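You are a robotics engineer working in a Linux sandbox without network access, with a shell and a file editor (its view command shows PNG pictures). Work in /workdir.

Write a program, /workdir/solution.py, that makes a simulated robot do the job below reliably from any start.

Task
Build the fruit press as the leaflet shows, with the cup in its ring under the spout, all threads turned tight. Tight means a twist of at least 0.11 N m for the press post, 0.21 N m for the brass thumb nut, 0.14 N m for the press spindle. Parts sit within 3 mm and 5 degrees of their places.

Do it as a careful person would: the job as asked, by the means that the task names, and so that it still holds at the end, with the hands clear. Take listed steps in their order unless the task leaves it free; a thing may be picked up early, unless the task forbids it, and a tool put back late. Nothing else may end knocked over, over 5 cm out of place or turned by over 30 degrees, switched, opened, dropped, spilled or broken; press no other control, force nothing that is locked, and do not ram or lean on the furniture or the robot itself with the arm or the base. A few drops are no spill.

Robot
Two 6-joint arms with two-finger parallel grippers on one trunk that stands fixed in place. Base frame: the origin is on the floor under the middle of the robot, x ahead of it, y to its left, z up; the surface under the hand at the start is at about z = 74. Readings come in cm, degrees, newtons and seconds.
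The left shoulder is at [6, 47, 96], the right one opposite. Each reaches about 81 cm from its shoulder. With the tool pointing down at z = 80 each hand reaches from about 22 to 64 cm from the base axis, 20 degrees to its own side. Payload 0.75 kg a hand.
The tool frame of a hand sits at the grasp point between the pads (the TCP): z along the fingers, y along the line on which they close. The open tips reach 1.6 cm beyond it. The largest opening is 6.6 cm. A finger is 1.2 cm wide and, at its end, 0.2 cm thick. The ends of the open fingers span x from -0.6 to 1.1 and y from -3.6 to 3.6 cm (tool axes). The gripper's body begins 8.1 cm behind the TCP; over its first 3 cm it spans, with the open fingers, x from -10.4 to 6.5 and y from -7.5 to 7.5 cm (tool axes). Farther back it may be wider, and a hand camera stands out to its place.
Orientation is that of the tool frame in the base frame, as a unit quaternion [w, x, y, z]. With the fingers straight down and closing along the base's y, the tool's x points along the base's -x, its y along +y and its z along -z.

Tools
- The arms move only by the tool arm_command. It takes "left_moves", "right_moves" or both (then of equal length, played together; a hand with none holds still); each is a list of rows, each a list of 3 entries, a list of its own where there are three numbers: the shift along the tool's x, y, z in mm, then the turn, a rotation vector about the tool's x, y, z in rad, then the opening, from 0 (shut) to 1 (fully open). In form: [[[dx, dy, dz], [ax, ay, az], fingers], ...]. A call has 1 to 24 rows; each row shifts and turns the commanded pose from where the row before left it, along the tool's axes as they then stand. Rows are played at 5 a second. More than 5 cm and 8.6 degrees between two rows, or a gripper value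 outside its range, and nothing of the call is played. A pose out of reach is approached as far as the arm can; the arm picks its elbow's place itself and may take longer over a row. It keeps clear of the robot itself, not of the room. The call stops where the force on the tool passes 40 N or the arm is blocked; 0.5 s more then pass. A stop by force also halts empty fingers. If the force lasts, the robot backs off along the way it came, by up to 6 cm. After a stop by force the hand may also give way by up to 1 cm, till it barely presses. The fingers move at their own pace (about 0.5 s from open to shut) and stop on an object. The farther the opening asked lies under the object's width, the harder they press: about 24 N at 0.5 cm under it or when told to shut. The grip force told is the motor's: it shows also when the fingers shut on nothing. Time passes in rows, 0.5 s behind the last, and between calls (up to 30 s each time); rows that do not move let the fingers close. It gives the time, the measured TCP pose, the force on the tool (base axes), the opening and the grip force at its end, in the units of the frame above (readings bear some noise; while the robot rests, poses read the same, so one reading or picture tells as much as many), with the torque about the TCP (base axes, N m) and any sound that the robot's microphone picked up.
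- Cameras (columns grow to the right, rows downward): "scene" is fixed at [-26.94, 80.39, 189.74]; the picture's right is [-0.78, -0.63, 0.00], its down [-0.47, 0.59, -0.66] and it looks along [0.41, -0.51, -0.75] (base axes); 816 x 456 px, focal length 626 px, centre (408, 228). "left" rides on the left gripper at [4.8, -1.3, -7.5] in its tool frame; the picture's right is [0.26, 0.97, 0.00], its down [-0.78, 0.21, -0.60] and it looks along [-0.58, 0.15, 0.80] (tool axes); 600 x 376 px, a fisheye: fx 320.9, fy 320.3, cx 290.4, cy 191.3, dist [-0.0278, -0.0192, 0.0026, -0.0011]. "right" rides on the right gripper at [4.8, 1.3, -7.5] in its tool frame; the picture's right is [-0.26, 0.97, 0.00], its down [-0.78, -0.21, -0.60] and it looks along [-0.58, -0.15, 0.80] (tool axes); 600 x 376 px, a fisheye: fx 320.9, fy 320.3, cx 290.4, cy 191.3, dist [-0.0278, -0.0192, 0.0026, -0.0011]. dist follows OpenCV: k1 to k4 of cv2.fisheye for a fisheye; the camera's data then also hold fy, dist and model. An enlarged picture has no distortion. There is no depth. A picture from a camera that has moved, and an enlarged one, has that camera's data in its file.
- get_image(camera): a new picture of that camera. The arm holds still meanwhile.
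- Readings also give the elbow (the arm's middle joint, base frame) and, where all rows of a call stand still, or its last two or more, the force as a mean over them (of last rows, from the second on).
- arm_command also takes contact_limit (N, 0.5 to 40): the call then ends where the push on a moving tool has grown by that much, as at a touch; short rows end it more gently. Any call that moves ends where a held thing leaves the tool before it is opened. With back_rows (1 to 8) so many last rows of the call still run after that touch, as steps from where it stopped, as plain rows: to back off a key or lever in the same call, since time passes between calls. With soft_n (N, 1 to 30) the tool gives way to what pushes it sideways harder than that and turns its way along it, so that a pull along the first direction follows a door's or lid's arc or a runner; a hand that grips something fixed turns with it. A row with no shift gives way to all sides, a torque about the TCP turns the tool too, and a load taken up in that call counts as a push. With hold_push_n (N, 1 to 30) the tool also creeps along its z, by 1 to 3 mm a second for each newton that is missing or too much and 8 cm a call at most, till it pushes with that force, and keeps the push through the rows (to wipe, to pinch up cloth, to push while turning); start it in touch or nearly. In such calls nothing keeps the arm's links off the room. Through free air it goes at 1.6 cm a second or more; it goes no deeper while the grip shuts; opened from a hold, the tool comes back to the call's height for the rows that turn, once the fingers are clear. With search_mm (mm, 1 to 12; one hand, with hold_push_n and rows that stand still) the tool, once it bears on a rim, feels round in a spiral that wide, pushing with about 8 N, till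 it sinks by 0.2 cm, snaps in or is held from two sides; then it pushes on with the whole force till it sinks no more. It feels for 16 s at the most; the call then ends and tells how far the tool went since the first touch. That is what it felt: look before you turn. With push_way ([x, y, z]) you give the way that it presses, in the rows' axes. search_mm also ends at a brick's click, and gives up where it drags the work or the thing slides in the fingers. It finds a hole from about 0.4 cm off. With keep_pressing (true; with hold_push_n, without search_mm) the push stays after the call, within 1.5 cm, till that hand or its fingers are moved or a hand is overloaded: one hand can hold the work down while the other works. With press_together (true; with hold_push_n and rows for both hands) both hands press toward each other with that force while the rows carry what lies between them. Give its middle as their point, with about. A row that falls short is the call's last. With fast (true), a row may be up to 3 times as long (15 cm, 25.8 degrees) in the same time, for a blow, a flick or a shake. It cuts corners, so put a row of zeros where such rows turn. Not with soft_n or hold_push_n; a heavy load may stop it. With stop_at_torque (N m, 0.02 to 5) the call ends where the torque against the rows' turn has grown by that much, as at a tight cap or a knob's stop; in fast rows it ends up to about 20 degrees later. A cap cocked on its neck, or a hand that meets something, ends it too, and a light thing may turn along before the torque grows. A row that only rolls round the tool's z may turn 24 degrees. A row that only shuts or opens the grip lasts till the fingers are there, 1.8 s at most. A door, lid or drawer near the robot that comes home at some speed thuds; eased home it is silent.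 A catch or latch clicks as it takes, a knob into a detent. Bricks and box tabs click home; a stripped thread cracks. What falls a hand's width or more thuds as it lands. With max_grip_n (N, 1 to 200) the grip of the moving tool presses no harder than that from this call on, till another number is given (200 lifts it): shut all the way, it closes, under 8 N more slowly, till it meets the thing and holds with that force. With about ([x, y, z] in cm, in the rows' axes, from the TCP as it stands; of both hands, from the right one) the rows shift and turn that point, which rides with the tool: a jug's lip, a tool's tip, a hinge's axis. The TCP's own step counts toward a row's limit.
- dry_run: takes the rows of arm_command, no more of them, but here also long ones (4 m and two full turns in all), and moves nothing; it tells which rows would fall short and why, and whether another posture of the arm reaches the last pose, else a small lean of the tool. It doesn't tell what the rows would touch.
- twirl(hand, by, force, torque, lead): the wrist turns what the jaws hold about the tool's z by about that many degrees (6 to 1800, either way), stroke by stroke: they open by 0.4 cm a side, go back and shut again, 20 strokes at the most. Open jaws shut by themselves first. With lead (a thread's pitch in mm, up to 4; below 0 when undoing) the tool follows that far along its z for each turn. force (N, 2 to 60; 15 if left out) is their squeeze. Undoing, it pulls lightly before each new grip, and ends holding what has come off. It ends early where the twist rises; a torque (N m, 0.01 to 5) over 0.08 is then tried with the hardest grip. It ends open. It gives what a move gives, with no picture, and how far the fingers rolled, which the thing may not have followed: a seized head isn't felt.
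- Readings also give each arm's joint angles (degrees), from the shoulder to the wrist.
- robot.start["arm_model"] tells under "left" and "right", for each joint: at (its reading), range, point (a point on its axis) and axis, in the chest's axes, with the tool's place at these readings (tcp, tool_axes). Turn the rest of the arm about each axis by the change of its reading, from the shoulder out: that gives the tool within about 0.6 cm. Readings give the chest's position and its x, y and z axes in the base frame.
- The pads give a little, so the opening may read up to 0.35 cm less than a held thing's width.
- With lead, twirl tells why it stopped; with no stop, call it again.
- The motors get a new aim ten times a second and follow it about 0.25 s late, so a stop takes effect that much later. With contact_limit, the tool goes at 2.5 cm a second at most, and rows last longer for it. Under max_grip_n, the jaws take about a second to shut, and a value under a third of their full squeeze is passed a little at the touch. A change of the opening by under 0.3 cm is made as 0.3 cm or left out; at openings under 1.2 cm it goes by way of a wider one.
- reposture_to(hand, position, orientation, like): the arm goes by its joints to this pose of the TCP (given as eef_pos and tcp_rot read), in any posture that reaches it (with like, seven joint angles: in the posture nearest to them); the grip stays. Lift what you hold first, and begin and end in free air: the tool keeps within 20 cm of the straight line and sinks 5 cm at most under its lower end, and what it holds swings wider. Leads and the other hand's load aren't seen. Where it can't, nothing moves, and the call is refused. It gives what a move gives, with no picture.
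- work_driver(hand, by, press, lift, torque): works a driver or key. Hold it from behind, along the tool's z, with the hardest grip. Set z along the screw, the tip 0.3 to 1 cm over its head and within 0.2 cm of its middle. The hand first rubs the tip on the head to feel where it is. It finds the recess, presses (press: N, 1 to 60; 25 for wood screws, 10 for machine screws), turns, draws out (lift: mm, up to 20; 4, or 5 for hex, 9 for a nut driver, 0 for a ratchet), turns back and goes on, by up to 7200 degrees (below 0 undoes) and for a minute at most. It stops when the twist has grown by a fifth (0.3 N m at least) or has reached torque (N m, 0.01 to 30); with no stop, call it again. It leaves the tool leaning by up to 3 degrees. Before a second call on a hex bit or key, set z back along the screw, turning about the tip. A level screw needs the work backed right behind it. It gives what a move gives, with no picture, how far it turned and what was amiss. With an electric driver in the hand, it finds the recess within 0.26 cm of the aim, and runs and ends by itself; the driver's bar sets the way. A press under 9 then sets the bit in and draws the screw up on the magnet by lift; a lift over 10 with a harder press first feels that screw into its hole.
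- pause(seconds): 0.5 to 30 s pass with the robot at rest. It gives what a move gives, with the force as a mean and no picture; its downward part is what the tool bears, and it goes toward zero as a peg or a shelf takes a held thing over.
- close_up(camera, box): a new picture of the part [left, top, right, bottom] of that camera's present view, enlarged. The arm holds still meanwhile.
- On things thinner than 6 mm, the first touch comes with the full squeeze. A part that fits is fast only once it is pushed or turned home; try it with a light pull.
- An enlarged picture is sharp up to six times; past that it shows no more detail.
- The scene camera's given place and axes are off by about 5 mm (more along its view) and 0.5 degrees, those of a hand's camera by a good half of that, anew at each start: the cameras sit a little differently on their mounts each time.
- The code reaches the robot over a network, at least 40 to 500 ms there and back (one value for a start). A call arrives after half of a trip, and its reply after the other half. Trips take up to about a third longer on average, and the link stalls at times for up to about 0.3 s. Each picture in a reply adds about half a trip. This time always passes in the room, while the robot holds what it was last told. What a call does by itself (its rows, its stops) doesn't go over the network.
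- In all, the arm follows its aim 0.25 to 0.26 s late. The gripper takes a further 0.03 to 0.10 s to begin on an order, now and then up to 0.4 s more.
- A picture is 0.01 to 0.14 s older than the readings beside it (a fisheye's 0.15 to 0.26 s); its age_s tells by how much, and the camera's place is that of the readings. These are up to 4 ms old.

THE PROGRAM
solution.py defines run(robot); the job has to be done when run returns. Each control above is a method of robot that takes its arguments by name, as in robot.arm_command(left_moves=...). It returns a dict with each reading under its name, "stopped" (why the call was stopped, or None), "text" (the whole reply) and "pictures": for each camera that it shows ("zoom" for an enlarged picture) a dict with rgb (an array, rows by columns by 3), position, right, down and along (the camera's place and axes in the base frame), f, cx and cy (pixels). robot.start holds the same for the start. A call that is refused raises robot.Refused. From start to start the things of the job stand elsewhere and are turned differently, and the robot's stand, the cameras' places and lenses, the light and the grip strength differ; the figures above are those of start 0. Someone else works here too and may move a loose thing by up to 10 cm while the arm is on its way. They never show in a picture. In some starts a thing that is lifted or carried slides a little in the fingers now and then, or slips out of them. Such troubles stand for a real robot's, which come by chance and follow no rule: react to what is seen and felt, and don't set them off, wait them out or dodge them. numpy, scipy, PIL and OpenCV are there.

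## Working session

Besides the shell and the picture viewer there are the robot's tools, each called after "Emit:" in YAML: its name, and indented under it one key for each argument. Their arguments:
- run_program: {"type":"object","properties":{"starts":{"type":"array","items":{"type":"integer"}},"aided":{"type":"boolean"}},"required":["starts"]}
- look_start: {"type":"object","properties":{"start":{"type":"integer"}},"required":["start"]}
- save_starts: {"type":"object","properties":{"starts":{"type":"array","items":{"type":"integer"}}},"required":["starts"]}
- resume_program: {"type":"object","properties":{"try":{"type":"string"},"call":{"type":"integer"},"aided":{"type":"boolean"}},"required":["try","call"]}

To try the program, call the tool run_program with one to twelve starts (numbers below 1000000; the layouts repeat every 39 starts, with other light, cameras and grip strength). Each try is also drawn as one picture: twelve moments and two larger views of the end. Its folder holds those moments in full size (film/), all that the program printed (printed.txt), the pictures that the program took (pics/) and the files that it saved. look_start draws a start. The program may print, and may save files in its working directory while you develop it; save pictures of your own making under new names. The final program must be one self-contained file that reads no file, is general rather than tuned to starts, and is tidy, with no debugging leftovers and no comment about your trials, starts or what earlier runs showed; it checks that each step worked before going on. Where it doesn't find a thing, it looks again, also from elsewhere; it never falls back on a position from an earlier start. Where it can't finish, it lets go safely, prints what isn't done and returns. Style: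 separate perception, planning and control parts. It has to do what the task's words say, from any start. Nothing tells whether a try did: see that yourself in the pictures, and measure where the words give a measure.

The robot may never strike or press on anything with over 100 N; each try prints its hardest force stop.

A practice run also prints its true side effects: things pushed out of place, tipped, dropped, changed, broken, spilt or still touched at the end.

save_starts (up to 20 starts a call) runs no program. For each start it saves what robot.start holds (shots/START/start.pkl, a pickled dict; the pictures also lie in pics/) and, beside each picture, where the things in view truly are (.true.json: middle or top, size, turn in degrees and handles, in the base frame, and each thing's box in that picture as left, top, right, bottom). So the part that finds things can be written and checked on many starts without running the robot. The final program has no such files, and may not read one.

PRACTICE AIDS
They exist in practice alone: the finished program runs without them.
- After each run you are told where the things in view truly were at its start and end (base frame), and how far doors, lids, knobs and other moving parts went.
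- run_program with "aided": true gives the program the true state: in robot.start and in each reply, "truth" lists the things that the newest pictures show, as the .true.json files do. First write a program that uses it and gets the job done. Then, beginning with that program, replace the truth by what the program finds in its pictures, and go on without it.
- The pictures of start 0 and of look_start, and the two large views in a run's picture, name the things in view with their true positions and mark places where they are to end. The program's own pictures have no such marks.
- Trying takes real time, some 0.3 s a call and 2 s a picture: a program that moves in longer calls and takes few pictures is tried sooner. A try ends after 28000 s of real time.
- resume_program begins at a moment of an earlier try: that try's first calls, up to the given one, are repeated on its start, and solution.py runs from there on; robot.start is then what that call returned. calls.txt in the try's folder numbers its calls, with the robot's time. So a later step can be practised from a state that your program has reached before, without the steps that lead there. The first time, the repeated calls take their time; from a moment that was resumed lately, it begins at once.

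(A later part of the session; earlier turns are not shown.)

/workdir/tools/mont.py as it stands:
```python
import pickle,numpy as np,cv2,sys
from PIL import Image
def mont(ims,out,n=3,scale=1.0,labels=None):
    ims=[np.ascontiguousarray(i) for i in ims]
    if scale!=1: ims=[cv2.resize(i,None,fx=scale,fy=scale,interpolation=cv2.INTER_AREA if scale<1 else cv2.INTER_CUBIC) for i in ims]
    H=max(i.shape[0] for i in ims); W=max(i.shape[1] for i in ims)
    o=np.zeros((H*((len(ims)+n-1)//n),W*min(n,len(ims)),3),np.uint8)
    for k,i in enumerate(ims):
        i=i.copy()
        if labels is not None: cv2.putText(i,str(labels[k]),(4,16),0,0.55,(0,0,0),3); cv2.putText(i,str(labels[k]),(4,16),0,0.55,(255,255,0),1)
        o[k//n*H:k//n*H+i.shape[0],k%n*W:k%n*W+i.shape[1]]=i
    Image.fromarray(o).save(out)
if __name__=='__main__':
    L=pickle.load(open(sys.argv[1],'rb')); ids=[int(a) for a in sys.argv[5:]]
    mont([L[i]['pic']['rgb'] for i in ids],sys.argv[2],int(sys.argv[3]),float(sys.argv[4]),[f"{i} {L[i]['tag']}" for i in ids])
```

```bash
cd /workdir; cat src/g_control.py; cat dev/harness.py dev/elog.py dev/e10.py dev/e23.py dev/use.sh
```

```text
# ======================================================================================================================
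# Control
# ======================================================================================================================

def tool_reading(reply, hand):
    w, *axis = reply[hand + "_tcp_rot"]
    return from_twist([*reply[hand + "_eef_pos"], *(np.array(axis) / norm(axis) * 2 * math.atan2(norm(axis), w))])


def joint_reading(reply, hand):
    """The joint readings, sharpened with the finer reading of the tool's pose."""
    joints = np.delete(reply[hand + "_joint angles"], 2).astype(float)
    weights = np.array([1 / 0.01] * 3 + [1 / 0.002] * 3)
    rates = DRAWN[hand].jacobian(joints) * weights[:, None]
    error = to_twist(inv(DRAWN[hand].tool(joints)) @ tool_reading(reply, hand)) * weights
    return joints + np.linalg.solve(rates.T @ rates + np.eye(6) / 0.1 ** 2, rates.T @ error)


def usual_trail(hand, joints):
    """By how much the joints trail their commands when falling (first row) and rising, through weight and friction."""
    out = norm((DRAWN[hand].frames(joints)[1] - DRAWN[hand].stand)[:2, 3])
    return [0, -0.022 * out, -0.52, 0, -0.17, 0] + np.outer([-1, 1], [0.14, 0.2 + 0.012 * out, 0.42, 0.2, 0.23, 0.18])


class Arm:
    """Moves one arm along joint paths.

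    Friction makes each joint trail its command, so the command leads it by what it has trailed in that direction."""

    JUMP = np.array([0.13, 0.2, 0.25, 0.45, 0.33, 0.4])

    def __init__(self, robot, chain):
        self.robot, self.chain, self.hand = robot, chain, chain.hand
        self.extra_trail, self.rising = np.zeros((2, 6)), np.zeros(6, int)
        self.opening = self.sent_opening = FULL_OPENING
        self.load, self.in_step = None, False
        self._take(robot.start)
        self.sent = tool_reading(robot.start, self.hand)

    def _take(self, reply):
        self.joints = joint_reading(reply, self.hand)
        self.width, self.stopped = reply[self.hand + "_gripper_width"], reply.get("stopped")
        self.force, self.torque = (np.array(reply[self.hand + key]) for key in ("_wrist_force", "_ft_torque"))

    @property
    def tool(self):
        return self.chain.tool(self.joints)

    @property
    def solids(self):
        return self.chain.solids(self.joints, self.width)

    @property
    def load_pose(self):
        return self.tool @ self.load.in_tool

    @property
    def load_solids(self):
        return placed(self.load_pose, self.load.shape.solids) if self.load else []

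    def _trail(self, joints):
        return usual_trail(self.hand, joints) + self.extra_trail

    def get_in_step(self):
        """Rows are steps from the robot's commanded pose, which is only known after it was given in full."""
        command = self.joints + self._trail(self.joints).mean(0)
        tool = DRAWN[self.hand].tool(command)
        self._take(self.robot.reposture_to(hand=self.hand, position=tool[:3, 3].tolist(), orientation=quaternion_of(tool),
                                           like=np.insert(command, 2, 0).tolist()))
        self.sent, self.in_step = tool, True

    def _play(self, commands, **options):
        """Sends commanded joint angles as rows, after one that waits for the fingers if their opening is new."""
        tools = np.concatenate([[self.sent] * (1 + (self.opening != self.sent_opening)), DRAWN[self.hand].tool(commands)])
        share = float(np.clip(self.opening / FULL_OPENING, 0, 1))
        rows = [[(10 * step[:3]).tolist(), step[3:].tolist(), share] for step in to_twist(inv(tools[:-1]) @ tools[1:]).round(7)]
        reply = self.robot.arm_command(**{self.hand + "_moves": rows}, **options)
        self._take(reply)
        self.sent, self.sent_opening = tool_reading(reply, self.hand) if self.stopped else tools[-1], self.opening
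        self.in_step = self.in_step and not self.stopped

    @property
    def _command(self):
        command = DRAWN[self.hand].joints_for(self.sent)
        return self.joints if np.isnan(command).any() else self.joints + wrapped(command - self.joints)

    def _commands(self, postures):
        """The commands that bring the joints to each posture in turn."""
        commands, reached = [self._command], self.joints.copy()
        for goal in postures:
            going = np.abs(goal - reached) > 0.15 * self.JUMP
            self.rising[going], reached[going] = (goal > reached)[going], goal[going]
            commands.append(np.where(going, reached + self._trail(reached)[self.rising, range(6)], commands[-1]))
        return np.array(commands[1:])

    def _learn(self, before):
        """Takes note of how far the joints trail after a move through free air."""
        surprise = self._command - self.joints - self._trail(self.joints)[self.rising, range(6)]
        slid = (2 * self.rising - 1) * (self.joints - before) > 0.8 * self.JUMP
        self.extra_trail[self.rising, range(6)] += 0.3 * surprise.clip(-1, 1) * slid

    def follow(self, path, pace=1.0, free=True, **options):
        """Runs along a joint path, starting and ending gently. Tells whether it got to the end."""
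        far, turned = gap_between(*(self.chain.tool(part) for part in (path[:-1], path[1:])))
        run = np.r_[0, np.cumsum(np.max([far / 3.2, turned / 6.2, np.abs(np.diff(path, axis=0)).max(1) / 9], 0))] / pace
        legs = max(1, math.ceil(run[-1] / 19))
        ramp = np.ones(1)
        while ramp.sum() < run[-1] / legs:
            ramp = np.minimum(1, 0.3 * np.minimum(np.arange(len(ramp) + 1), np.arange(len(ramp), -1, -1)) + 0.3)
        for leg in range(legs):
            marks = (leg + np.cumsum(ramp) / ramp.sum()) * run[-1] / legs
            before = self.joints
            self._play(self._commands(np.stack([np.interp(marks, run, angles) for angles in path.T], 1)), **options)
            if self.stopped:
                return False
            if free and self.in_step:
                self._learn(before)
        return True

    def trace(self, tools, pace=0.4, free=True, **options):
        """Takes the tool through a series of poses."""
        path = np.vstack([self.joints, self.chain.joints_for(tools)])
        if not joint_room(path[1:]).min() > -4:
            raise Stuck(f"out of the {self.hand} arm's reach")
        return self.follow(path, pace, free, **options)

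    def line(self, goal, pace=0.4, free=True, **options):
        far, turned = gap_between(self.tool, goal)
        return self.trace(between(self.tool, goal, np.linspace(0, 1, 2 + int(far + turned / 3))[1:]), pace, free, **options)

    def withdraw(self, distance, pace):
        """Draws the hand back along its fingers, as far as its joints allow."""
        path = self.chain.joints_for(self.tool @ shift(z=-np.linspace(0, distance, 11)))
        able = np.minimum.accumulate(joint_room(path)) > min(0, joint_room(self.joints) - 0.5)
        if able.sum() > 1:
            self.follow(path[able], pace)

    def approach(self, goal, back, points, within, tries=6):
        """Slides the tool to a goal from a shift back, till points that ride with it land within some distance
        of their places, seen along the way. Tells how far off they are.

        A sticking joint cannot creep, so each correction takes a new run-up."""
        way, aim = back / norm(back), goal
        for attempt in range(tries):
            shares = [1, 1, 0.65, 0.3, 0] if attempt else [1, 0.65, 0.3, 0]
            self._play(self._commands(self.chain.joints_for(pose(np.outer(shares, back)) @ aim)))
            landed = pose(-way * (way @ (self.tool - goal)[:3, 3])) @ self.tool
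            off = norm(np.cross(moved(landed, points) - moved(goal, points), way), axis=1).max()
            note("approach", attempt, off=off, miss=(moved(self.tool, points) - moved(goal, points)).mean(0), force=self.force)
            if off < within or self.stopped:
                break
            aim = aim @ from_twist(0.55 * to_twist(inv(landed) @ goal))
        self.bias = inv(goal) @ aim
        return off

    def relax(self):
        """Takes the push off whatever the tool leans on, leaving the joints where they are."""
        self._play((self.joints + self._trail(self.joints).mean(0))[None])

    def open_to(self, opening, **options):
        self.opening, self.sent_opening = opening, None
        self._play(np.zeros((0, 6)), **options)


"""dev: logging proxy. exec'd after the src modules."""
import pickle,time,os,glob,json
class Logged:
    def __init__(s,robot,base=0):
        s.__dict__.update(_r=robot,calls=[],start=robot.start,Refused=robot.Refused,base=base,t=robot.start.get('t',0),last=robot.start)
    def __getattr__(s,name):
        if name.startswith('_'): raise AttributeError(name)
        f=getattr(s._r,name)
        def call(**kw):
            r=f(**kw); e={k:v for k,v in r.items() if k!='pictures'}
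            e['pictures']={c:{**p,'rgb':cv2.imencode('.png',p['rgb'],[cv2.IMWRITE_PNG_COMPRESSION,1])[1]} for c,p in (r.get('pictures') or {}).items()}
            s.calls.append(name); s.t=r.get('t',s.t); s.last=r
            with open('calls.pkl','ab') as o: pickle.dump((name,kw,e),o)
            if r.get('stopped'): print('   STOP',s.n,r['stopped'])
            if r.get('sound'): print('   SOUND',s.n,r['sound'])
            return r
        return call
    @property
    def n(s): return s.base+len(s.calls)
def read_calls(folder):
    out=[]
    with open(folder+'/calls.pkl','rb') as f:
        while True:
            try: out.append(pickle.load(f))
            except EOFError: return out
def unpack(e): return {**e,'pictures':{c:{**p,'rgb':cv2.imdecode(p['rgb'],1)} for c,p in e['pictures'].items()}}
NOTE={'robot':None,'k':0,'save':True,'all':False}
def note(*words,show=None,quiet=False,**values):
    r=NOTE['robot']; f=lambda v:('%.2f'%v if isinstance(v,float) else str(v.round(2) if isinstance(v,np.ndarray) else v))
    line=f"[{r.n if r else ''}] "+' '.join(map(str,words))+' '+' '.join(k+'='+f(v) for k,v in values.items())
    if show is not None and NOTE['save']:
        NOTE['k']+=1; os.makedirs('show',exist_ok=True); pic=show[0]; im=pic.rgb.copy()
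        for shape,frame in zip(show[1::2],show[2::2]):
            P=shape.outline(moved(inv(frame),pic.camera[:3,3]))[0]; P=P[pic.shows(frame,P,shape.solids)]
            for u in pic.pixels(moved(inv(pic.camera)@frame,P)): cv2.circle(im,tuple(np.round(u*16).astype(int).tolist()),14,(0,255,255),-1,cv2.LINE_AA,4)
        cv2.drawContours(im,cv2.findContours(pic.covered,cv2.RETR_EXTERNAL,cv2.CHAIN_APPROX_SIMPLE)[0],-1,(255,0,255),1)
        cv2.imwrite('show/%04d_%s.jpg'%(r.n if r else NOTE['k'],'_'.join(map(str,words)).replace(' ','')),im[...,::-1],[cv2.IMWRITE_JPEG_QUALITY,88])
    if NOTE['save']:
        with open('notes.txt','a') as o: o.write(line+'\n')
    if NOTE['all']: print(line)
def save_state(job,name):
    r=job.robot
    class P(pickle.Pickler):
        def persistent_id(s,o):
            if o is r: return 'robot'
            if isinstance(o,Zoom): return 'zoom'
            for k,v in globals().items():
                if isinstance(v,Shape) and v is o: return k
        def reducer_override(s,o):
            if type(o).__name__ in ('Job','Arm','World','Eyes','Part','Calibration','Chain'): return (dict,(),None,None,iter({**o.__dict__,'__cls':type(o).__name__}.items()))
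            if isinstance(o,Picture): return (type(None),())
            if isinstance(o,tuple) and hasattr(o,'_fields'): return (dict,([('__nt',type(o).__name__),('v',list(o))],))
            return NotImplemented
    os.makedirs('state',exist_ok=True)
    with open(f'state/{r.n}_{name}.pkl','wb') as f: P(f).dump(job)
def load_state(path,robot):
    class U(pickle.Unpickler):
        def persistent_load(s,k): return robot if k=='robot' else Zoom(pickle.load(open('/workdir/shots/0/start.pkl','rb'))['pictures']['left']) if k=='zoom' else globals()[k]
    memo={}
    def fix(o):
        if id(o) in memo: return memo[id(o)]
        if isinstance(o,dict) and '__cls' in o:
            n=memo[id(o)]=object.__new__(globals()[o['__cls']]); n.__dict__.update({k:fix(v) for k,v in o.items() if k!='__cls'}); return n
        if isinstance(o,dict) and '__nt' in o: return globals()[o['__nt']](*map(fix,o['v']))
        if isinstance(o,dict): n=memo[id(o)]={}; n.update({k:fix(v) for k,v in o.items()}); return n
        if isinstance(o,list): n=memo[id(o)]=[]; n.extend(map(fix,o)); return n
        return o
    root=U(open(path,'rb')).load(); return fix(root)
def true_things(reply):
    t=reply['truth']; t=t.get('scene',t) if isinstance(t,dict) else t
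    return t['things'] if isinstance(t,dict) else t
def put_truth(W,things):
    by={}
    for o in things: by.setdefault(o['name'],[]).append(o)
    for name,p in (('basket hoop',W.hoop),('pressing ram',W.ram),('press yoke',W.yoke),('enamel juice cup',W.cup)):
        if name in by: o=by[name][0]; W.put(p,standing(*o['centre'][:2],74,o['yaw']+(0 if name!='basket hoop' else 0)))
    if len(by.get('oak stave',[]))==10: W.put(W.stave_rack,standing(*np.mean([o['centre'] for o in by['oak stave']],0)[:2],74,by['oak stave'][0]['yaw']))
    if 'press post' in by: o=by['press post'][0]; W.put(W.post_rack,standing(*o['centre'][:2],74,o['yaw'])@shift(10.5))
def tr(robot,name):
    o=[o for o in true_things(robot.last) if o['name']==name]
    return (o[0]['centre'],o[0]['yaw'],o[0]['tilt']) if o else None
def log(arm,tag,name='press post'):
    r=arm.robot; print(r.n,tag,tr(r,name),'F',arm.force.round(0),'T',arm.torque,'trail',arm._command-arm.joints,'w',arm.width,r.last.get(arm.hand+'_gripper_force'),'z %.2f yaw %.1f'%(arm.tool[2,3],yaw_of(arm.tool)))
def resume(robot,path):
    path=glob.glob('/workdir/runs/'+path.replace('/','*/state/')+'*')[0]
    robot=NOTE['robot']=Logged(robot,int(os.path.basename(path).split('_')[0])); return robot,load_state(path,robot)
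_resume=resume
def resume(robot,path):
    robot,job=_resume(robot,path)
    for a in job.arms.values(): a.__dict__.setdefault('sent_opening',a.opening)
    job.world.__dict__.setdefault('unknown',[]); return robot,job
def run(robot):
    robot=NOTE['robot']=Logged(robot); job=Job(robot); job.wake(); W=job.world
    for a in job.arms.values(): job.calibrate(a); job.park(a)
    put_truth(W,true_things(robot.start)); W.put(W.spindle,W.post_rack.pose@SPINDLE_SEAT@turn('z',90)); W.unknown=[]; save_state(job,'survey')
    try:
        for b in sum(SLOT_BEARINGS,()):
            job.fit_part(W.contents(W.stave_rack),stave_target(b)); save_state(job,f'stave{b}')
        job.fit_part([W.hoop],HOOP_TARGET); save_state(job,'hoop')
        job.fit_part([W.ram],RAM_TARGET); save_state(job,'ram')
    except Stuck as e:
        print('STUCK',e); save_state(job,'stuck')
def run(robot):
    robot,job=resume(robot,'020/306'); W=job.world
    for a in job.arms.values(): job.park(a)
    try:
        job.fit_part([W.ram],RAM_TARGET); save_state(job,'ram')
        for h in SIDES:
            t=post_target(h); p=job.fit_part([p for p in W.posts if p.rack is W.post_rack],t); save_state(job,'poston'); job.screw_home(p,t); save_state(job,'post')
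        job.fit_part([W.yoke],YOKE_TARGET); save_state(job,'yoke')
        for h in SIDES:
            t=nut_target(h); p=job.fit_part([p for p in W.nuts if p.rack is W.post_rack],t); save_state(job,'nuton'); job.screw_home(p,t); save_state(job,'nut')
    except Stuck as e:
        print('STUCK',e); save_state(job,'stuck')
#!/bin/bash
# dev solution.py = src + harness + given experiment files
cd /workdir; cat src/*.py dev/harness.py "$@" > solution.py; echo "np.set_printoptions(suppress=True,linewidth=200,precision=2)" >> solution.py; python dev/lint.py solution.py
```

```bash
cd /workdir; cat src/h_job.py
```

```text
# ======================================================================================================================
# The job
# ======================================================================================================================

class Lost(Stuck):
    """A part is not where it was thought to be."""

    def __init__(self, part, sign):
        super().__init__(f"the {part.name} has to be found again: {sign}")
        self.part = part


class Job:
    def __init__(self, robot):
        start = robot.start
        self.robot = robot
        self.calibration = Calibration({hand: inv(tool_reading(start, hand)) @ Picture(start["pictures"][hand]).stated for hand in SIDES})
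        self.arms = {hand: Arm(robot, chain) for hand, chain in self.calibration.chains.items()}
        self.world = World(self.calibration)
        self.eyes = Eyes(robot, self.world, self.arms)

    def other(self, arm):
        return self.arms[other_hand(arm.hand)]

    def space(self, arm, opening=None, without=()):
        """The room that an arm has as things stand."""
        other, load = self.other(arm), arm.load and placed(arm.load.in_tool, arm.load.shape.solids)
        solids = self.world.obstacles(without) + other.solids + other.load_solids
        return Space(arm.chain, solids, max(arm.width, arm.opening) if opening is None else opening, load)

    def go(self, arm, joints, margin=2.5):
        """Takes an arm to a posture on a free way."""
        other = self.other(arm)
        if np.abs(joints - arm.joints).max() < 0.01:
            return
        if not other.load and Space(arm.chain, other.solids).clearance(joints[None])[0] < 3:
            self.park(other)
        path = self.space(arm).route(arm.joints, joints, margin)
        if path is None and np.abs(joints - parking(arm.hand)).max() > 5:
            self.park(other)
            path = self.space(arm).route(arm.joints, joints, margin)
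        if path is None:
            raise Stuck(f"no free way for the {arm.hand} arm")
        if not arm.follow(path, 0.8 if arm.load else 1.0):
            raise Stuck(f"the {arm.hand} arm was stopped on its way")

    def park(self, arm):
        if np.abs(arm.joints - parking(arm.hand)).max() > 5:
            self.go(arm, parking(arm.hand))
        if not arm.in_step:
            arm.get_in_step()

    def wake(self):
        """Brings both hands over the bench; one that starts by the wall or beyond it first climbs clear of it."""
        self.eyes.overview(self.robot.start)
        for arm in self.arms.values():
            aside = arm.tool[1, 3] - self.world.press[1, 3]
            if aside > 45:
                if aside < 72 and arm.tool[2, 3] < WALL_TOP - 2:
                    arm.follow(np.linspace(arm.joints, arm.joints + [20, 0, 0, 0, 0, 0], 9), 0.5)
                arm.follow(way_up(arm.chain, arm.joints, WALL_TOP + 9), 0.5)
                arm.follow(np.linspace(arm.joints, np.where([1, 0, 0, 0, 0, 1], parking(arm.hand), arm.joints), 30))
            arm.follow(np.linspace(arm.joints, parking(arm.hand), 30))
            arm.get_in_step()

    def calibrate(self, arm):
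        """Looks at the press from postures that differ as much as they can."""
        hand, calibration = arm.hand, self.calibration
        tried = [arm.joints]
        while len(tried) < 15:
            count = sum(sighting.hand == hand for sighting in calibration.sightings)
            if count >= 7:
                return
            margin = 5.0 if count < 2 else 3.0
            postures, far = viewpoints(self.space(arm), moved(calibration.press, (-2, 0, 5)), (26, 32, 40), margin)
            novelty = norm((postures[:, None] - tried) * [2, 1.5, 1, 0.7, 1, 0.5], axis=2).min(1)
            downward = -arm.chain.tool(postures)[:, 2, 2]
            merit = np.minimum(novelty, 40 + 30 * count) - far - 0.12 * np.abs(postures - arm.joints).max(1)
            tried.append(postures[(merit + 100 * downward / (1 + count)).argmax()])
            self.go(arm, tried[-1], margin)
            self.eyes.sight_press(hand)
        raise Stuck(f"the {hand} camera does not find the press")

    def look_at(self, arm, target, distances, avoid=()):
        """Moves a camera to look down at a point, if it can from a place that differs from those to avoid."""
        postures, far = viewpoints(self.space(arm), target, distances)
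        if len(postures):
            tools = arm.chain.tool(postures)
            merit = -150 * tools[:, 2, 2] - far - 0.15 * np.abs(postures - arm.joints).max(1)
            for place in avoid:
                merit -= 6 * (15 - norm((tools @ arm.chain.mount)[:, :3, 3] - place, axis=1)).clip(0)
            self.go(arm, postures[merit.argmax()])
        return len(postures) > 0

    def survey(self):
        """Calibrates both arms and finds all parts."""
        pictures = []
        for arm in self.arms.values():
            self.calibrate(arm)
            for x, y in ((-12, 10), (14, 12), (14, 38), (-8, 46), (-6, 28)):
                if self.look_at(arm, moved(self.world.press, (x, y * SIDES[arm.hand], 2)), (40, 46)):
                    pictures.append(self.eyes.scan(arm.hand))
            self.park(arm)
        for part in self.world.loose:
            self.eyes.search(part, pictures)
        self.world.unknown = []
        self.pictures = pictures

    def close_on(self, arm, part, frame, grip):
        """From a little way back, shuts the fingers on a part that has some pose."""
        goal = frame @ grip.tool
        arm.line(goal @ shift(z=-1.8), 0.5)
        arm.approach(goal, -1.2 * goal[:3, 2], [(PAD_MIDDLE, 0, 1.0)], 0.18, 3)
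        if arm.stopped:
            raise Lost(part, "the fingers were stopped short of it")
        error = to_twist(inv(goal) @ arm.tool)
        arm.open_to(0)
        note("closed", part.name, width=arm.width, wanted=grip.width, error=error * [1, 1, 1, 57, 57, 57], grip=self.robot.last[arm.hand + "_gripper_force"])
        if not -0.45 < arm.width - grip.width < 0.25:
            raise Lost(part, "the fingers missed it")
        arm.load, part.grip_width = part, grip.width
        part.in_tool = inv(grip.tool @ from_twist(error * [1, 0, 1, 0, 1, 0]))
        part.pose = part.rack = None

    def pick_up(self, parts, target):
        _, hand, part, (variant, grip) = plan = plan_pick(self.world, parts, target)
        note("pick", part.name, hand, cost=plan.cost, width=grip.width, at=moved(grip.tool, (PAD_MIDDLE, 0, 1)), tilt=180 - lean_of(part.pose @ variant @ grip.tool))
        arm, planned = self.arms[hand], part.pose
        arm.opening = opening_for(grip.width, TAKING_GAP)
        self.go(arm, arm.chain.joints_for(planned @ variant @ grip.tool @ shift(z=-5)))
        if not self.eyes.locate(hand, part):
            raise Lost(part, "it is no longer where it was")
        self.close_on(arm, part, part.pose @ variant, grip)
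        arm.line(pose(LIFT * UP) @ arm.tool, 0.3)
        return arm

    def hand_over(self, giver, target):
        """Passes a load to the other hand."""
        taker, part, world = self.other(giver), giver.load, self.world
        costs = putting_costs(taker.chain, world.obstacles(), part.shape, part.shape.grips, in_world(target, world.press)).min((1, 2))
        met = meeting(giver.chain, taker.chain, Grip(inv(part.in_tool), part.grip_width, 0), part.shape, costs, world.obstacles())
        if not met:
            raise Stuck(f"the {part.name} cannot be handed over")
        _, posture, grip = met
        note("hand over", part.name, cost=met[0], at=moved(grip.tool, (PAD_MIDDLE, 0, 1)))
        self.go(giver, posture)
        self.eyes.measure_load(giver, [self.eyes.photograph(giver.hand, moved(giver.load_pose, part.shape.corners))])
        taker.opening = opening_for(grip.width, TAKING_GAP)
        self.go(taker, taker.chain.joints_for(giver.load_pose @ grip.tool @ shift(z=-5)))
        part.pose = giver.load_pose
        if not self.eyes.locate(taker.hand, part):
            raise Stuck(f"the {part.name} is not seen in the {giver.hand} hand")
        self.close_on(taker, part, part.pose, grip)
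        self.let_go(giver, part)
        self.park(giver)
        return taker

    def let_go(self, arm, part):
        arm.open_to(opening_for(part.grip_width, RELEASE_GAP))
        arm.load = None
        arm.withdraw(2, 0.25)
        arm.withdraw(3, 0.5)

    def choose_seat(self, arm, target):
        """The seat at which a hand can best let go of its load, turning the load's frame to suit; or None."""
        part, world = arm.load, self.world
        costs = putting_costs(arm.chain, world.obstacles(), part.shape, [Grip(inv(part.in_tool), part.grip_width, 0)], in_world(target, world.press))[0]
        seat, way = np.unravel_index(costs.argmin(), costs.shape)
        note("seat", target.name, cost=costs.min(), seat=seat)
        if costs.min() > 7:
            return None
        part.in_tool = part.in_tool @ inv(part.shape.symmetries[way])
        return target.seats[seat]

    def attend(self, arm, joints, frame, shape):
        """Before a hand goes to a posture, brings the other one's camera to watch a part that will then have a pose."""
        other, world = self.other(arm), self.world
        coming = arm.chain.solids(joints, arm.width)
        points = moved(frame, shape.corners + (shape.middle - shape.corners) * [0, 0, 0.1])
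        space = Space(other.chain, world.obstacles() + arm.solids + arm.load_solids + coming + placed(frame, shape.solids))
        eye = arm.chain.camera(joints)[:3, 3]
        posture = side_view(space, other.joints, np.vstack([points, *[points[points[:, 2] < points[:, 2].mean()]] * 2]), world.part_solids() + coming, eye)
        if posture is not None:
            self.go(other, posture)

    def look_at_seat(self, hands, shape, *frames):
        points = np.vstack([moved(frame, shape.corners) for frame in frames])
        return [self.eyes.at_press(hand, points) for hand in hands]

    def aim(self, arm, target, seat):
        """Brings a load to hover by its seat and measures from two sides how it hangs there."""
        part, press = arm.load, self.world.press
        hover = press @ pose(target.hover + UP * max(0, target.mouth - seat[2, 3])) @ seat
        posture = arm.chain.joints_for(hover @ inv(part.in_tool))
        self.attend(arm, posture, hover, part.shape)
        self.go(arm, posture)
        if not self.eyes.measure_load(arm, self.look_at_seat(SIDES, part.shape, arm.load_pose, press @ seat)):
            raise Stuck(f"the {part.name} is not seen in the hand")

    def put_in(self, arm, target, seat):
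        """Feeds a load into its seat. Tells whether it went in; if not, it is drawn out again."""
        part = arm.load
        self.aim(arm, target, seat)

        def tool_at(height):
            return self.world.press @ shift(z=height - seat[2, 3]) @ seat @ inv(part.in_tool)

        def height():
            return (inv(self.world.press) @ arm.load_pose)[2, 3]

        if height() > target.mouth + 2:
            arm.line(tool_at(target.mouth + 0.8), 0.3)
        foot = moved(part.in_tool, part.shape.corners[part.shape.corners[:, 2] < 0.5])
        arm.approach(tool_at(target.mouth + 0.05), 0.8 * UP, foot, target.play)
        for goal, least in ((target.mouth - 0.75, target.mouth - 0.3), (seat[2, 3] - 0.25, seat[2, 3] + 0.15), (seat[2, 3] - 0.7, seat[2, 3] + 0.3)):
            arm.line(tool_at(goal) @ arm.bias, 0.22, free=False)
            note("pushed", goal=goal - seat[2, 3], at=to_twist(inv(self.world.press @ seat) @ arm.load_pose) * [1, 1, 1, 57, 57, 57], force=arm.force)
            if height() > target.mouth - 0.3 or (height() < seat[2, 3] + 0.15 and not target.thread):
                break
        if height() > min(seat[2, 3] + 0.3, target.mouth - 0.3):
            arm.line(tool_at(target.mouth + target.hover[2]), 0.25, free=False)
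            return False
        arm.relax()
        self.world.build_in(part, seat if target.thread else target.seats[0])
        self.let_go(arm, part)
        return True

    def inspect(self, arm, part, doubt):
        """Measures a part that this hand has let go of in the press. Gives its twist from where it was thought to be."""
        self.attend(arm, arm.joints, part.pose, part.shape)
        pictures = self.look_at_seat(SIDES, part.shape, part.pose)
        self.world.put(self.world.base, self.world.press)
        seen = self.eyes.measure(part, pictures, part.pose, doubt)
        if seen is None:
            raise Stuck(f"the {part.name} is not seen in its place")
        off = to_twist(inv(part.pose) @ seen)
        self.world.build_in(part, inv(self.world.press) @ seen)
        note("placed", part.name, off=off * [1, 1, 1, 57, 57, 57], at=part.seat[:3, 3], yaw=yaw_of(part.seat))
        return off

    def find(self, part):
        """Looks for a part from several places: first about where it was last known, then all over the bench."""
        world, pictures, eyes = self.world, [], []
        part = part.rack or part
        near = moved(part.pose, part.shape.middle)
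        arm = min(self.arms.values(), key=lambda arm: norm(arm.tool[:3, 3] - near))
        world.unknown = [tube(17, (0, 14), frame=standing(*near[:2], TABLE))]
        world.put(part, None)
        for attempt in range(3):
            if self.look_at(arm, np.r_[near[:2], TABLE + 2], (36, 42), eyes):
                pictures.append(self.eyes.scan(arm.hand))
                eyes.append(pictures[-1].camera[:3, 3])
            if attempt and self.eyes.search(part, pictures, near):
                world.unknown = []
                return
        raise Stuck(f"the {part.name} is not found")

    def recover(self, trouble):
        """Gets the arms free and the picture of the bench right again."""
        print(f"Trying again, since {trouble}.")
        for arm in self.arms.values():
            if not arm.in_step:
                arm.get_in_step()
            if not arm.load and not arm.opening:
                arm.open_to(min(FULL_OPENING, arm.width + 1))
                arm.withdraw(6, 0.4)
        if isinstance(trouble, Lost):
            self.find(trouble.part)

    def fit_part(self, parts, target):
        for attempt in range(4):
            try:
                return self._fit_part(parts, target)
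            except Lost as trouble:
                self.recover(trouble)

    def _fit_part(self, parts, target):
        arm = self.pick_up(parts, target)
        seat, part = self.choose_seat(arm, target), arm.load
        if seat is None:
            arm = self.hand_over(arm, target)
            seat = self.choose_seat(arm, target)
        for attempt in range(4):
            if self.put_in(arm, target, seat):
                self.inspect(arm, part, spread([0.1, 0.1, 0.3], [2, 2, 2]))
                return part
        raise Stuck("does not go in")

    def screw_home(self, part, target):
        """Turns a post or a nut, which sits on its thread, down till it is tight."""
        thread, world = target.thread, self.world
        top = world.press @ target.seats[0]
        home = top @ shift(z=-thread.turns * thread.pitch)
        sweeps = [plan_sweep(arm.chain, world.obstacles([part]), [top, home], thread.hold) for arm in self.arms.values()]
        sweep = max(sweep for sweep in sweeps if sweep)
        arm, span = self.arms[sweep.hand], np.ptp(sweep.bearings)
        note("sweep", sweep.hand, tilt=sweep.tilt, span=span)
        other = self.other(arm)
        if Space(arm.chain, other.solids).clearance(arm.chain.joints_for(sweep.tools(top, sweep.bearings))).min() < 3:
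            self.park(other)
        arm.opening = opening_for(thread.hold.width, SWEEP_GAP)
        first = sweep.tools(top, sweep.bearings[0])
        self.go(arm, arm.chain.joints_for(first @ shift(z=-2)))
        arm.line(first, 0.4)
        for turned in np.arange(0, 360 * thread.turns + 30, span):
            frames = top @ shift(z=-thread.pitch * ((turned + sweep.bearings[0] - sweep.bearings) / 360).clip(0, thread.turns))
            arm.opening = 0
            arm.trace(sweep.tools(frames, sweep.bearings)[1:], 1.3, free=False)
            note("stroke", turned=turned, width=arm.width, twist=-arm.torque @ arm.tool[:3, 2], off=to_twist(inv(sweep.tools(frames[-1], sweep.bearings[-1])) @ arm.tool)[:3], true=tr(self.robot, 'press post' if part.shape is POST else 'brass thumb nut'))
            arm.opening = opening_for(thread.hold.width, SWEEP_GAP)
            arm.trace(sweep.tools(frames[-1], sweep.bearings[::-1]), 1.3)
        arm.opening = 0
        for bearing in sweep.bearings[1:11]:
            arm.trace(sweep.tools(home, [bearing]), 0.5, free=False)
            note("proof", twist=-arm.torque @ arm.tool[:3, 2], trail=(arm._command - arm.joints)[5])
        part.grip_width = thread.hold.width
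        world.build_in(part, inv(world.press) @ home)
        self.let_go(arm, part)
        self.inspect(arm, part, spread([0.03, 0.03, 0.3], [0.2, 0.2, 2]))
```

```bash
cd /workdir; ls runs/029_start23 runs/029_start23/state; grep -n "^\[5[3-9]\|^\[6" runs/029_start23/notes.txt | cut -c1-260 | tail -60; ls runs/029_start23/show | tail -30; cat dev/sh.py; cat dev/t32.py
```

```text
runs/029_start23:
calls.pkl
calls.txt
film
film.png
notes.txt
pics
printed.txt
show
solution.py
state

runs/029_start23/state:
347_ram.pkl
384_poston.pkl
435_post.pkl
459_poston.pkl
512_post.pkl
535_yoke.pkl
575_stuck.pkl
147:[533] side view merit=4.77 stay=True sight=[-0.53 18.18 19.15]
148:[534] anchor left support=0.57 seen=806 err=[-0.4   0.21 -0.58  0.19  0.82 -0.08]
149:[535] anchor right support=0.62 seen=330 err=[-0.01  0.02  0.05 -0.04  0.01  0.  ]
150:[535] measure yoke left support=0.78 seen=259 err=[ 0.05 -0.    0.01  0.36 -0.19 -0.08]
151:[535] measure yoke right support=0.78 seen=259 err=[ 0.05 -0.    0.01  0.36 -0.19 -0.08]
152:[535] placed yoke off=[ 0.05 -0.    0.01  0.36 -0.19 -0.08] at=[ 0.    0.05 18.19] yaw=89.92
153:[535] pick nut 2 right cost=1.58 width=3.00 at=[-0.08  0.    1.11] tilt=54.87
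154:[538] locate post rack support=0.83 seen=105 err=[ 0.14  0.03  0.05  0.15 -0.19 -0.21]
155:[538] locate nut 2 support=0.90 seen=50 err=[ 0.04  0.05 -0.01  0.31  0.09  0.  ]
156:[540] approach 0 off=0.04 miss=[-0.01 -0.   -0.05] force=[-0.4  0.9  1.3]
157:[541] closed nut 2 width=2.85 wanted=3.00 error=[ 0.05  0.    0.03  0.41 -0.2   0.07] grip=33.00
158:[542] seat left nut cost=0.52 seat=0
159:[542] side view merit=7.44 stay=False sight=[ 4.75 17.51 15.94]
160:[546] anchor left support=0.60 seen=688 err=[-0.06 -0.1   0.07 -0.2   0.17  0.14]
161:[547] anchor right support=0.69 seen=41 err=[ 0.13  0.04  0.05 -0.1  -0.08  0.1 ]
162:[547] measure nut 2 left support=0.85 seen=72 err=[-0.16 -0.14 -0.1   0.23  0.16  0.01]
163:[547] measure nut 2 right support=0.85 seen=72 err=[-0.16 -0.14 -0.1   0.23  0.16  0.01]
164:[548] approach 0 off=0.22 miss=[ 0.11 -0.17 -0.05] force=[-0.2  0.3  2.3]
165:[549] approach 1 off=0.08 miss=[-0.08 -0.01 -0.3 ] force=[0.1 0.8 1.5]
166:[550] pushed goal=-0.20 at=[-0.02  0.04  0.26  0.21 -0.18  0.05] force=[-5.9 -7.9 10. ]
167:[551] side view merit=15.59 stay=True sight=[ 4.45 17.58 16.24]
168:[553] anchor left support=0.59 seen=686 err=[-0.09 -0.08  0.07 -0.12  0.17  0.16]
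169:[554] anchor right support=0.73 seen=42 err=[ 0.04  0.01  0.03 -0.05  0.01  0.1 ]
170:[554] measure nut 2 left support=0.55 seen=73 err=[ 0.19  0.2  -0.01  1.05 -0.74  0.01]
171:[554] measure nut 2 right support=0.55 seen=73 err=[ 0.19  0.2  -0.01  1.05 -0.74  0.01]
172:[555] approach 0 off=0.25 miss=[ 0.09 -0.23 -0.03] force=[ 4.5  8.5 -0.1]
173:[556] approach 1 off=0.13 miss=[-0.12 -0.06 -0.04] force=[4.3 8.8 0.7]
174:[557] approach 2 off=0.13 miss=[-0.11  0.06  0.28] force=[ 3.3  7.2 -0.9]
175:[558] approach 3 off=0.09 miss=[ 0.08 -0.01  0.38] force=[ 3.5  6.5 -0.5]
176:[559] pushed goal=-0.20 at=[ 0.1   0.16  0.3   0.43 -0.64  0.26] force=[-1.8 -1.3  3.7]
177:[560] side view merit=19.34 stay=True sight=[ 4.45 17.58 16.24]
178:[562] anchor left support=0.53 seen=691 err=[-0.11 -0.08  0.11 -0.15  0.27  0.22]
179:[563] anchor right support=0.53 seen=42 err=[ 0.07  0.03  0.03 -0.07 -0.    0.05]
180:[563] measure nut 2 left support=0.72 seen=72 err=[-0.13 -0.17 -0.    0.52 -0.25  0.  ]
181:[563] measure nut 2 right support=0.72 seen=72 err=[-0.13 -0.17 -0.    0.52 -0.25  0.  ]
182:[564] approach 0 off=0.06 miss=[-0.02 -0.05  0.75] force=[3.7 5.5 0.1]
183:[565] pushed goal=-0.20 at=[-0.06 -0.04  0.31  0.17 -0.3   0.06] force=[-7.4 -8.4 10.6]
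184:[566] side view merit=17.46 stay=True sight=[ 4.45 17.58 16.24]
185:[568] anchor left support=0.55 seen=686 err=[-0.12 -0.08  0.13 -0.25  0.49  0.46]
186:[569] anchor right support=0.56 seen=42 err=[ 0.09 -0.15  0.03 -0.1  -0.06 -0.06]
187:[569] measure nut 2 left support=0.63 seen=71 err=[ 0.03  0.2  -0.01  0.46 -0.32 -0.02]
188:[569] measure nut 2 right support=0.63 seen=71 err=[ 0.03  0.2  -0.01  0.46 -0.32 -0.02]
189:[570] approach 0 off=0.16 miss=[-0.07 -0.13 -0.06] force=[4.9 9.6 0.6]
190:[571] approach 1 off=0.26 miss=[ 0.21 -0.13  0.25] force=[ 4.5  7.4 -0.1]
191:[572] approach 2 off=0.16 miss=[-0.15 -0.    0.05] force=[5.1 6.9 0.2]
192:[573] approach 3 off=0.07 miss=[ 0.02 -0.07 -0.01] force=[ 2.1  6.8 -1.1]
193:[574] pushed goal=-0.20 at=[-0.09  0.09  0.33  0.45 -0.01 -0.03] force=[ -7.7 -11.5   7.4]
0512_anchor_right.jpg
0512_measure_post1_left.jpg
0512_measure_post1_right.jpg
0515_locate_yoke.jpg
0523_anchor_left.jpg
0524_anchor_right.jpg
0524_measure_yoke_left.jpg
0524_measure_yoke_right.jpg
0534_anchor_left.jpg
0535_anchor_right.jpg
0535_measure_yoke_left.jpg
0535_measure_yoke_right.jpg
0538_locate_nut2.jpg
0538_locate_postrack.jpg
0546_anchor_left.jpg
0547_anchor_right.jpg
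0547_measure_nut2_left.jpg
0547_measure_nut2_right.jpg
0553_anchor_left.jpg
0554_anchor_right.jpg
0554_measure_nut2_left.jpg
0554_measure_nut2_right.jpg
0562_anchor_left.jpg
0563_anchor_right.jpg
0563_measure_nut2_left.jpg
0563_measure_nut2_right.jpg
0568_anchor_left.jpg
0569_anchor_right.jpg
0569_measure_nut2_left.jpg
0569_measure_nut2_right.jpg
import sys,glob,cv2
sys.path.insert(0,'/workdir/tools')
from mont import mont
run=sorted(glob.glob(f'/workdir/runs/{int(sys.argv[1].split(":")[0]):03d}_start'+(sys.argv[1].split(':')[1] if ':' in sys.argv[1] else '*')))[0]
n=int(sys.argv[2]); s=float(sys.argv[3]); fs=[]
for p in sys.argv[4:]:
    a,_,b=p.partition('_'); fs+=sorted(glob.glob(f'{run}/show/{int(a):04d}_{b}*' if a.isdigit() else f'{run}/show/*{p}*'))
mont([cv2.imread(f)[...,::-1] for f in fs],'/tmp/m.png',n,s,[f.split('/')[-1][:-4] for f in fs]); print(len(fs))
exec(open('/workdir/dev/lib.py').read())
folder,name,a,b=sys.argv[1],sys.argv[2],int(sys.argv[3]),int(sys.argv[4])
for i,(n,kw,e) in list(enumerate(read_calls(folder)))[a:b]:
    o=[(o['centre'],o['yaw'],o['tilt']) for o in true_things(e) if name in o['name']]
    print(i+1,n,e.get('t'),o[:2],e.get('left_eef_pos'),e.get('left_gripper_width'),e.get('right_eef_pos'),e.get('right_gripper_width'))
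```

```bash
cd /workdir; tail -40 runs/029_start23/printed.txt | cut -c1-300; tail -5 runs/029_start23/calls.txt; sed -n 335,355p <(cat src/a_geometry.py src/b_robot.py src/c_parts.py) | cut -c1-200
```

```text
Trying again, since the ram has to be found again: the fingers missed it.
STUCK does not go in
571 1119.9 s arm_command
572 1121.5 s arm_command
573 1123.1 s arm_command
574 1124.3 s arm_command
575 1125.7 s arm_command

    def __init__(self, spacing, period=360):
        self.spacing, self.period = spacing, period
        self.edges, self.rounds, self.spots, self.solids, self.grips = np.zeros((0, 8)), [], [], [], []
        self.symmetries, self.leans = turn("z", np.arange(0, 360, period or 10)), []

    def _add(self, points, ways, sign, key, frame):
        rows = np.c_[moved(frame, points), ways @ frame[:3, :3].T, np.tile([sign, key], (len(points), 1))]
        self.edges = np.vstack([self.edges, rows])

    def line(self, start, end, sign=0, key=False, frame=np.eye(4)):
        way = np.subtract(end, start)
        count = max(3, round(norm(way) / self.spacing))
        shares = (np.arange(count)[:, None] + 1) / (count + 1)
        self._add(start + way * shares, np.tile(way / norm(way), (count, 1)), sign, key, frame)

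    def loop(self, corners, z, sign=0, key=False, frame=np.eye(4)):
        for start, end in zip(corners, np.roll(corners, -1, 0)):
            self.line((*start, z), (*end, z), sign, key, frame)

    def circle(self, radius, z, sign=0, key=False, frame=np.eye(4), span=180):
```

```bash
cd /workdir; export OMP_NUM_THREADS=1 OPENBLAS_NUM_THREADS=1; python dev/sh.py 29 3 0.85 547_measure 554_measure 563_measure; python dev/t32.py runs/029_start23 nut 235 270 | cut -c1-200
```

```text
6
236 arm_command 1081.8 [([38.6, -19.2, 80.3], -88.0, 1)] [48.51, 16.11, 108.45] 2.41 [37.96, -17.48, 81.5] 2.85
237 arm_command 1083.7 [([38.6, -19.2, 80.4], -88.0, 1)] [51.89, 25.39, 107.7] 2.41 [37.96, -17.52, 81.52] 2.85
238 arm_command 1087.9 [([29.4, 9.8, 90.8], -25.0, 29)] [51.91, 25.38, 107.73] 2.41 [28.25, 10.21, 92.21] 2.83
239 arm_command 1091.9 [([46.1, 15.6, 96.4], 3.0, 0)] [51.93, 25.37, 107.74] 2.41 [44.86, 15.97, 97.83] 2.83
240 close_up None [([46.1, 15.6, 96.4], 3.0, 0)] None None None None
241 close_up None [([46.1, 15.6, 96.4], 3.0, 0)] None None None None
242 arm_command 1094.1 [([46.2, 15.7, 95.6], 3.0, 0)] [51.94, 25.37, 107.74] 2.41 [44.9, 16.1, 96.92] 2.83
243 arm_command 1095.7 [([46.0, 15.8, 95.3], 4.0, 0)] [51.94, 25.38, 107.73] 2.41 [44.74, 16.25, 96.66] 2.83
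244 arm_command 1096.5 [([46.0, 15.8, 95.3], 4.0, 0)] [51.94, 25.38, 107.73] 2.41 [44.75, 16.3, 96.62] 2.83
245 arm_command 1097.9 [([46.0, 15.8, 95.6], 4.0, 0)] [51.95, 25.38, 107.73] 2.41 [44.76, 16.24, 97.01] 2.83
246 arm_command 1098.8 [([46.1, 15.8, 96.5], 4.0, 1)] [51.95, 25.38, 107.72] 2.41 [44.85, 16.21, 97.88] 2.83
247 close_up None [([46.1, 15.8, 96.5], 4.0, 1)] None None None None
248 close_up None [([46.1, 15.8, 96.5], 4.0, 1)] None None None None
249 arm_command 1101.1 [([46.0, 15.4, 95.6], 4.0, 1)] [51.96, 25.38, 107.72] 2.41 [44.76, 15.88, 96.97] 2.83
250 arm_command 1102.7 [([45.8, 15.6, 95.6], 4.0, 0)] [51.96, 25.38, 107.71] 2.41 [44.54, 16.04, 96.95] 2.83
251 arm_command 1104.3 [([45.8, 15.7, 95.9], 4.0, 0)] [51.96, 25.38, 107.7] 2.41 [44.58, 16.14, 97.27] 2.83
252 arm_command 1105.9 [([46.0, 15.6, 96.0], 4.0, 0)] [51.97, 25.38, 107.7] 2.41 [44.77, 16.07, 97.36] 2.83
253 arm_command 1107.3 [([46.0, 15.8, 95.3], 5.0, 0)] [51.97, 25.38, 107.69] 2.41 [44.73, 16.24, 96.68] 2.83
254 arm_command 1108.8 [([46.0, 15.6, 96.3], 4.0, 0)] [51.98, 25.39, 107.69] 2.41 [44.73, 15.97, 97.67] 2.83
255 arm_command 1109.7 [([46.0, 15.6, 96.3], 4.0, 0)] [51.98, 25.39, 107.68] 2.41 [44.74, 15.97, 97.68] 2.83
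256 close_up None [([46.0, 15.6, 96.3], 4.0, 0)] None None None None
257 close_up None [([46.0, 15.6, 96.3], 4.0, 0)] None None None None
258 arm_command 1111.9 [([46.1, 15.8, 96.3], 5.0, 0)] [51.98, 25.38, 107.67] 2.41 [44.82, 16.2, 97.75] 2.83
259 arm_command 1113.5 [([46.0, 15.8, 95.3], 5.0, 0)] [51.98, 25.38, 107.64] 2.41 [44.76, 16.22, 96.7] 2.83
260 arm_command 1115.1 [([46.0, 15.8, 95.8], 5.0, 0)] [51.98, 25.39, 107.62] 2.41 [44.76, 16.16, 97.22] 2.83
261 arm_command 1116.0 [([46.1, 15.8, 96.3], 5.0, 0)] [51.97, 25.4, 107.62] 2.41 [44.85, 16.16, 97.73] 2.83
262 close_up None [([46.1, 15.8, 96.3], 5.0, 0)] None None None None
263 close_up None [([46.1, 15.8, 96.3], 5.0, 0)] None None None None
264 arm_command 1118.3 [([46.0, 15.6, 95.5], 5.0, 0)] [51.97, 25.4, 107.59] 2.41 [44.78, 15.95, 96.96] 2.83
265 arm_command 1119.9 [([46.4, 15.6, 95.8], 4.0, 1)] [51.96, 25.4, 107.58] 2.41 [45.05, 15.94, 97.26] 2.83
266 arm_command 1121.5 [([46.0, 15.8, 95.6], 5.0, 1)] [51.96, 25.4, 107.57] 2.41 [44.71, 16.07, 97.06] 2.83
267 arm_command 1123.1 [([46.2, 15.7, 95.6], 5.0, 1)] [51.98, 25.39, 107.55] 2.41 [44.86, 16.01, 97.0] 2.83
268 arm_command 1124.3 [([46.0, 15.8, 95.3], 4.0, 0)] [51.98, 25.39, 107.55] 2.41 [44.73, 16.15, 96.73] 2.83
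269 arm_command 1125.7 [([46.0, 15.8, 95.8], 4.0, 0)] [51.99, 25.39, 107.54] 2.41 [44.78, 16.11, 97.21] 2.83
```

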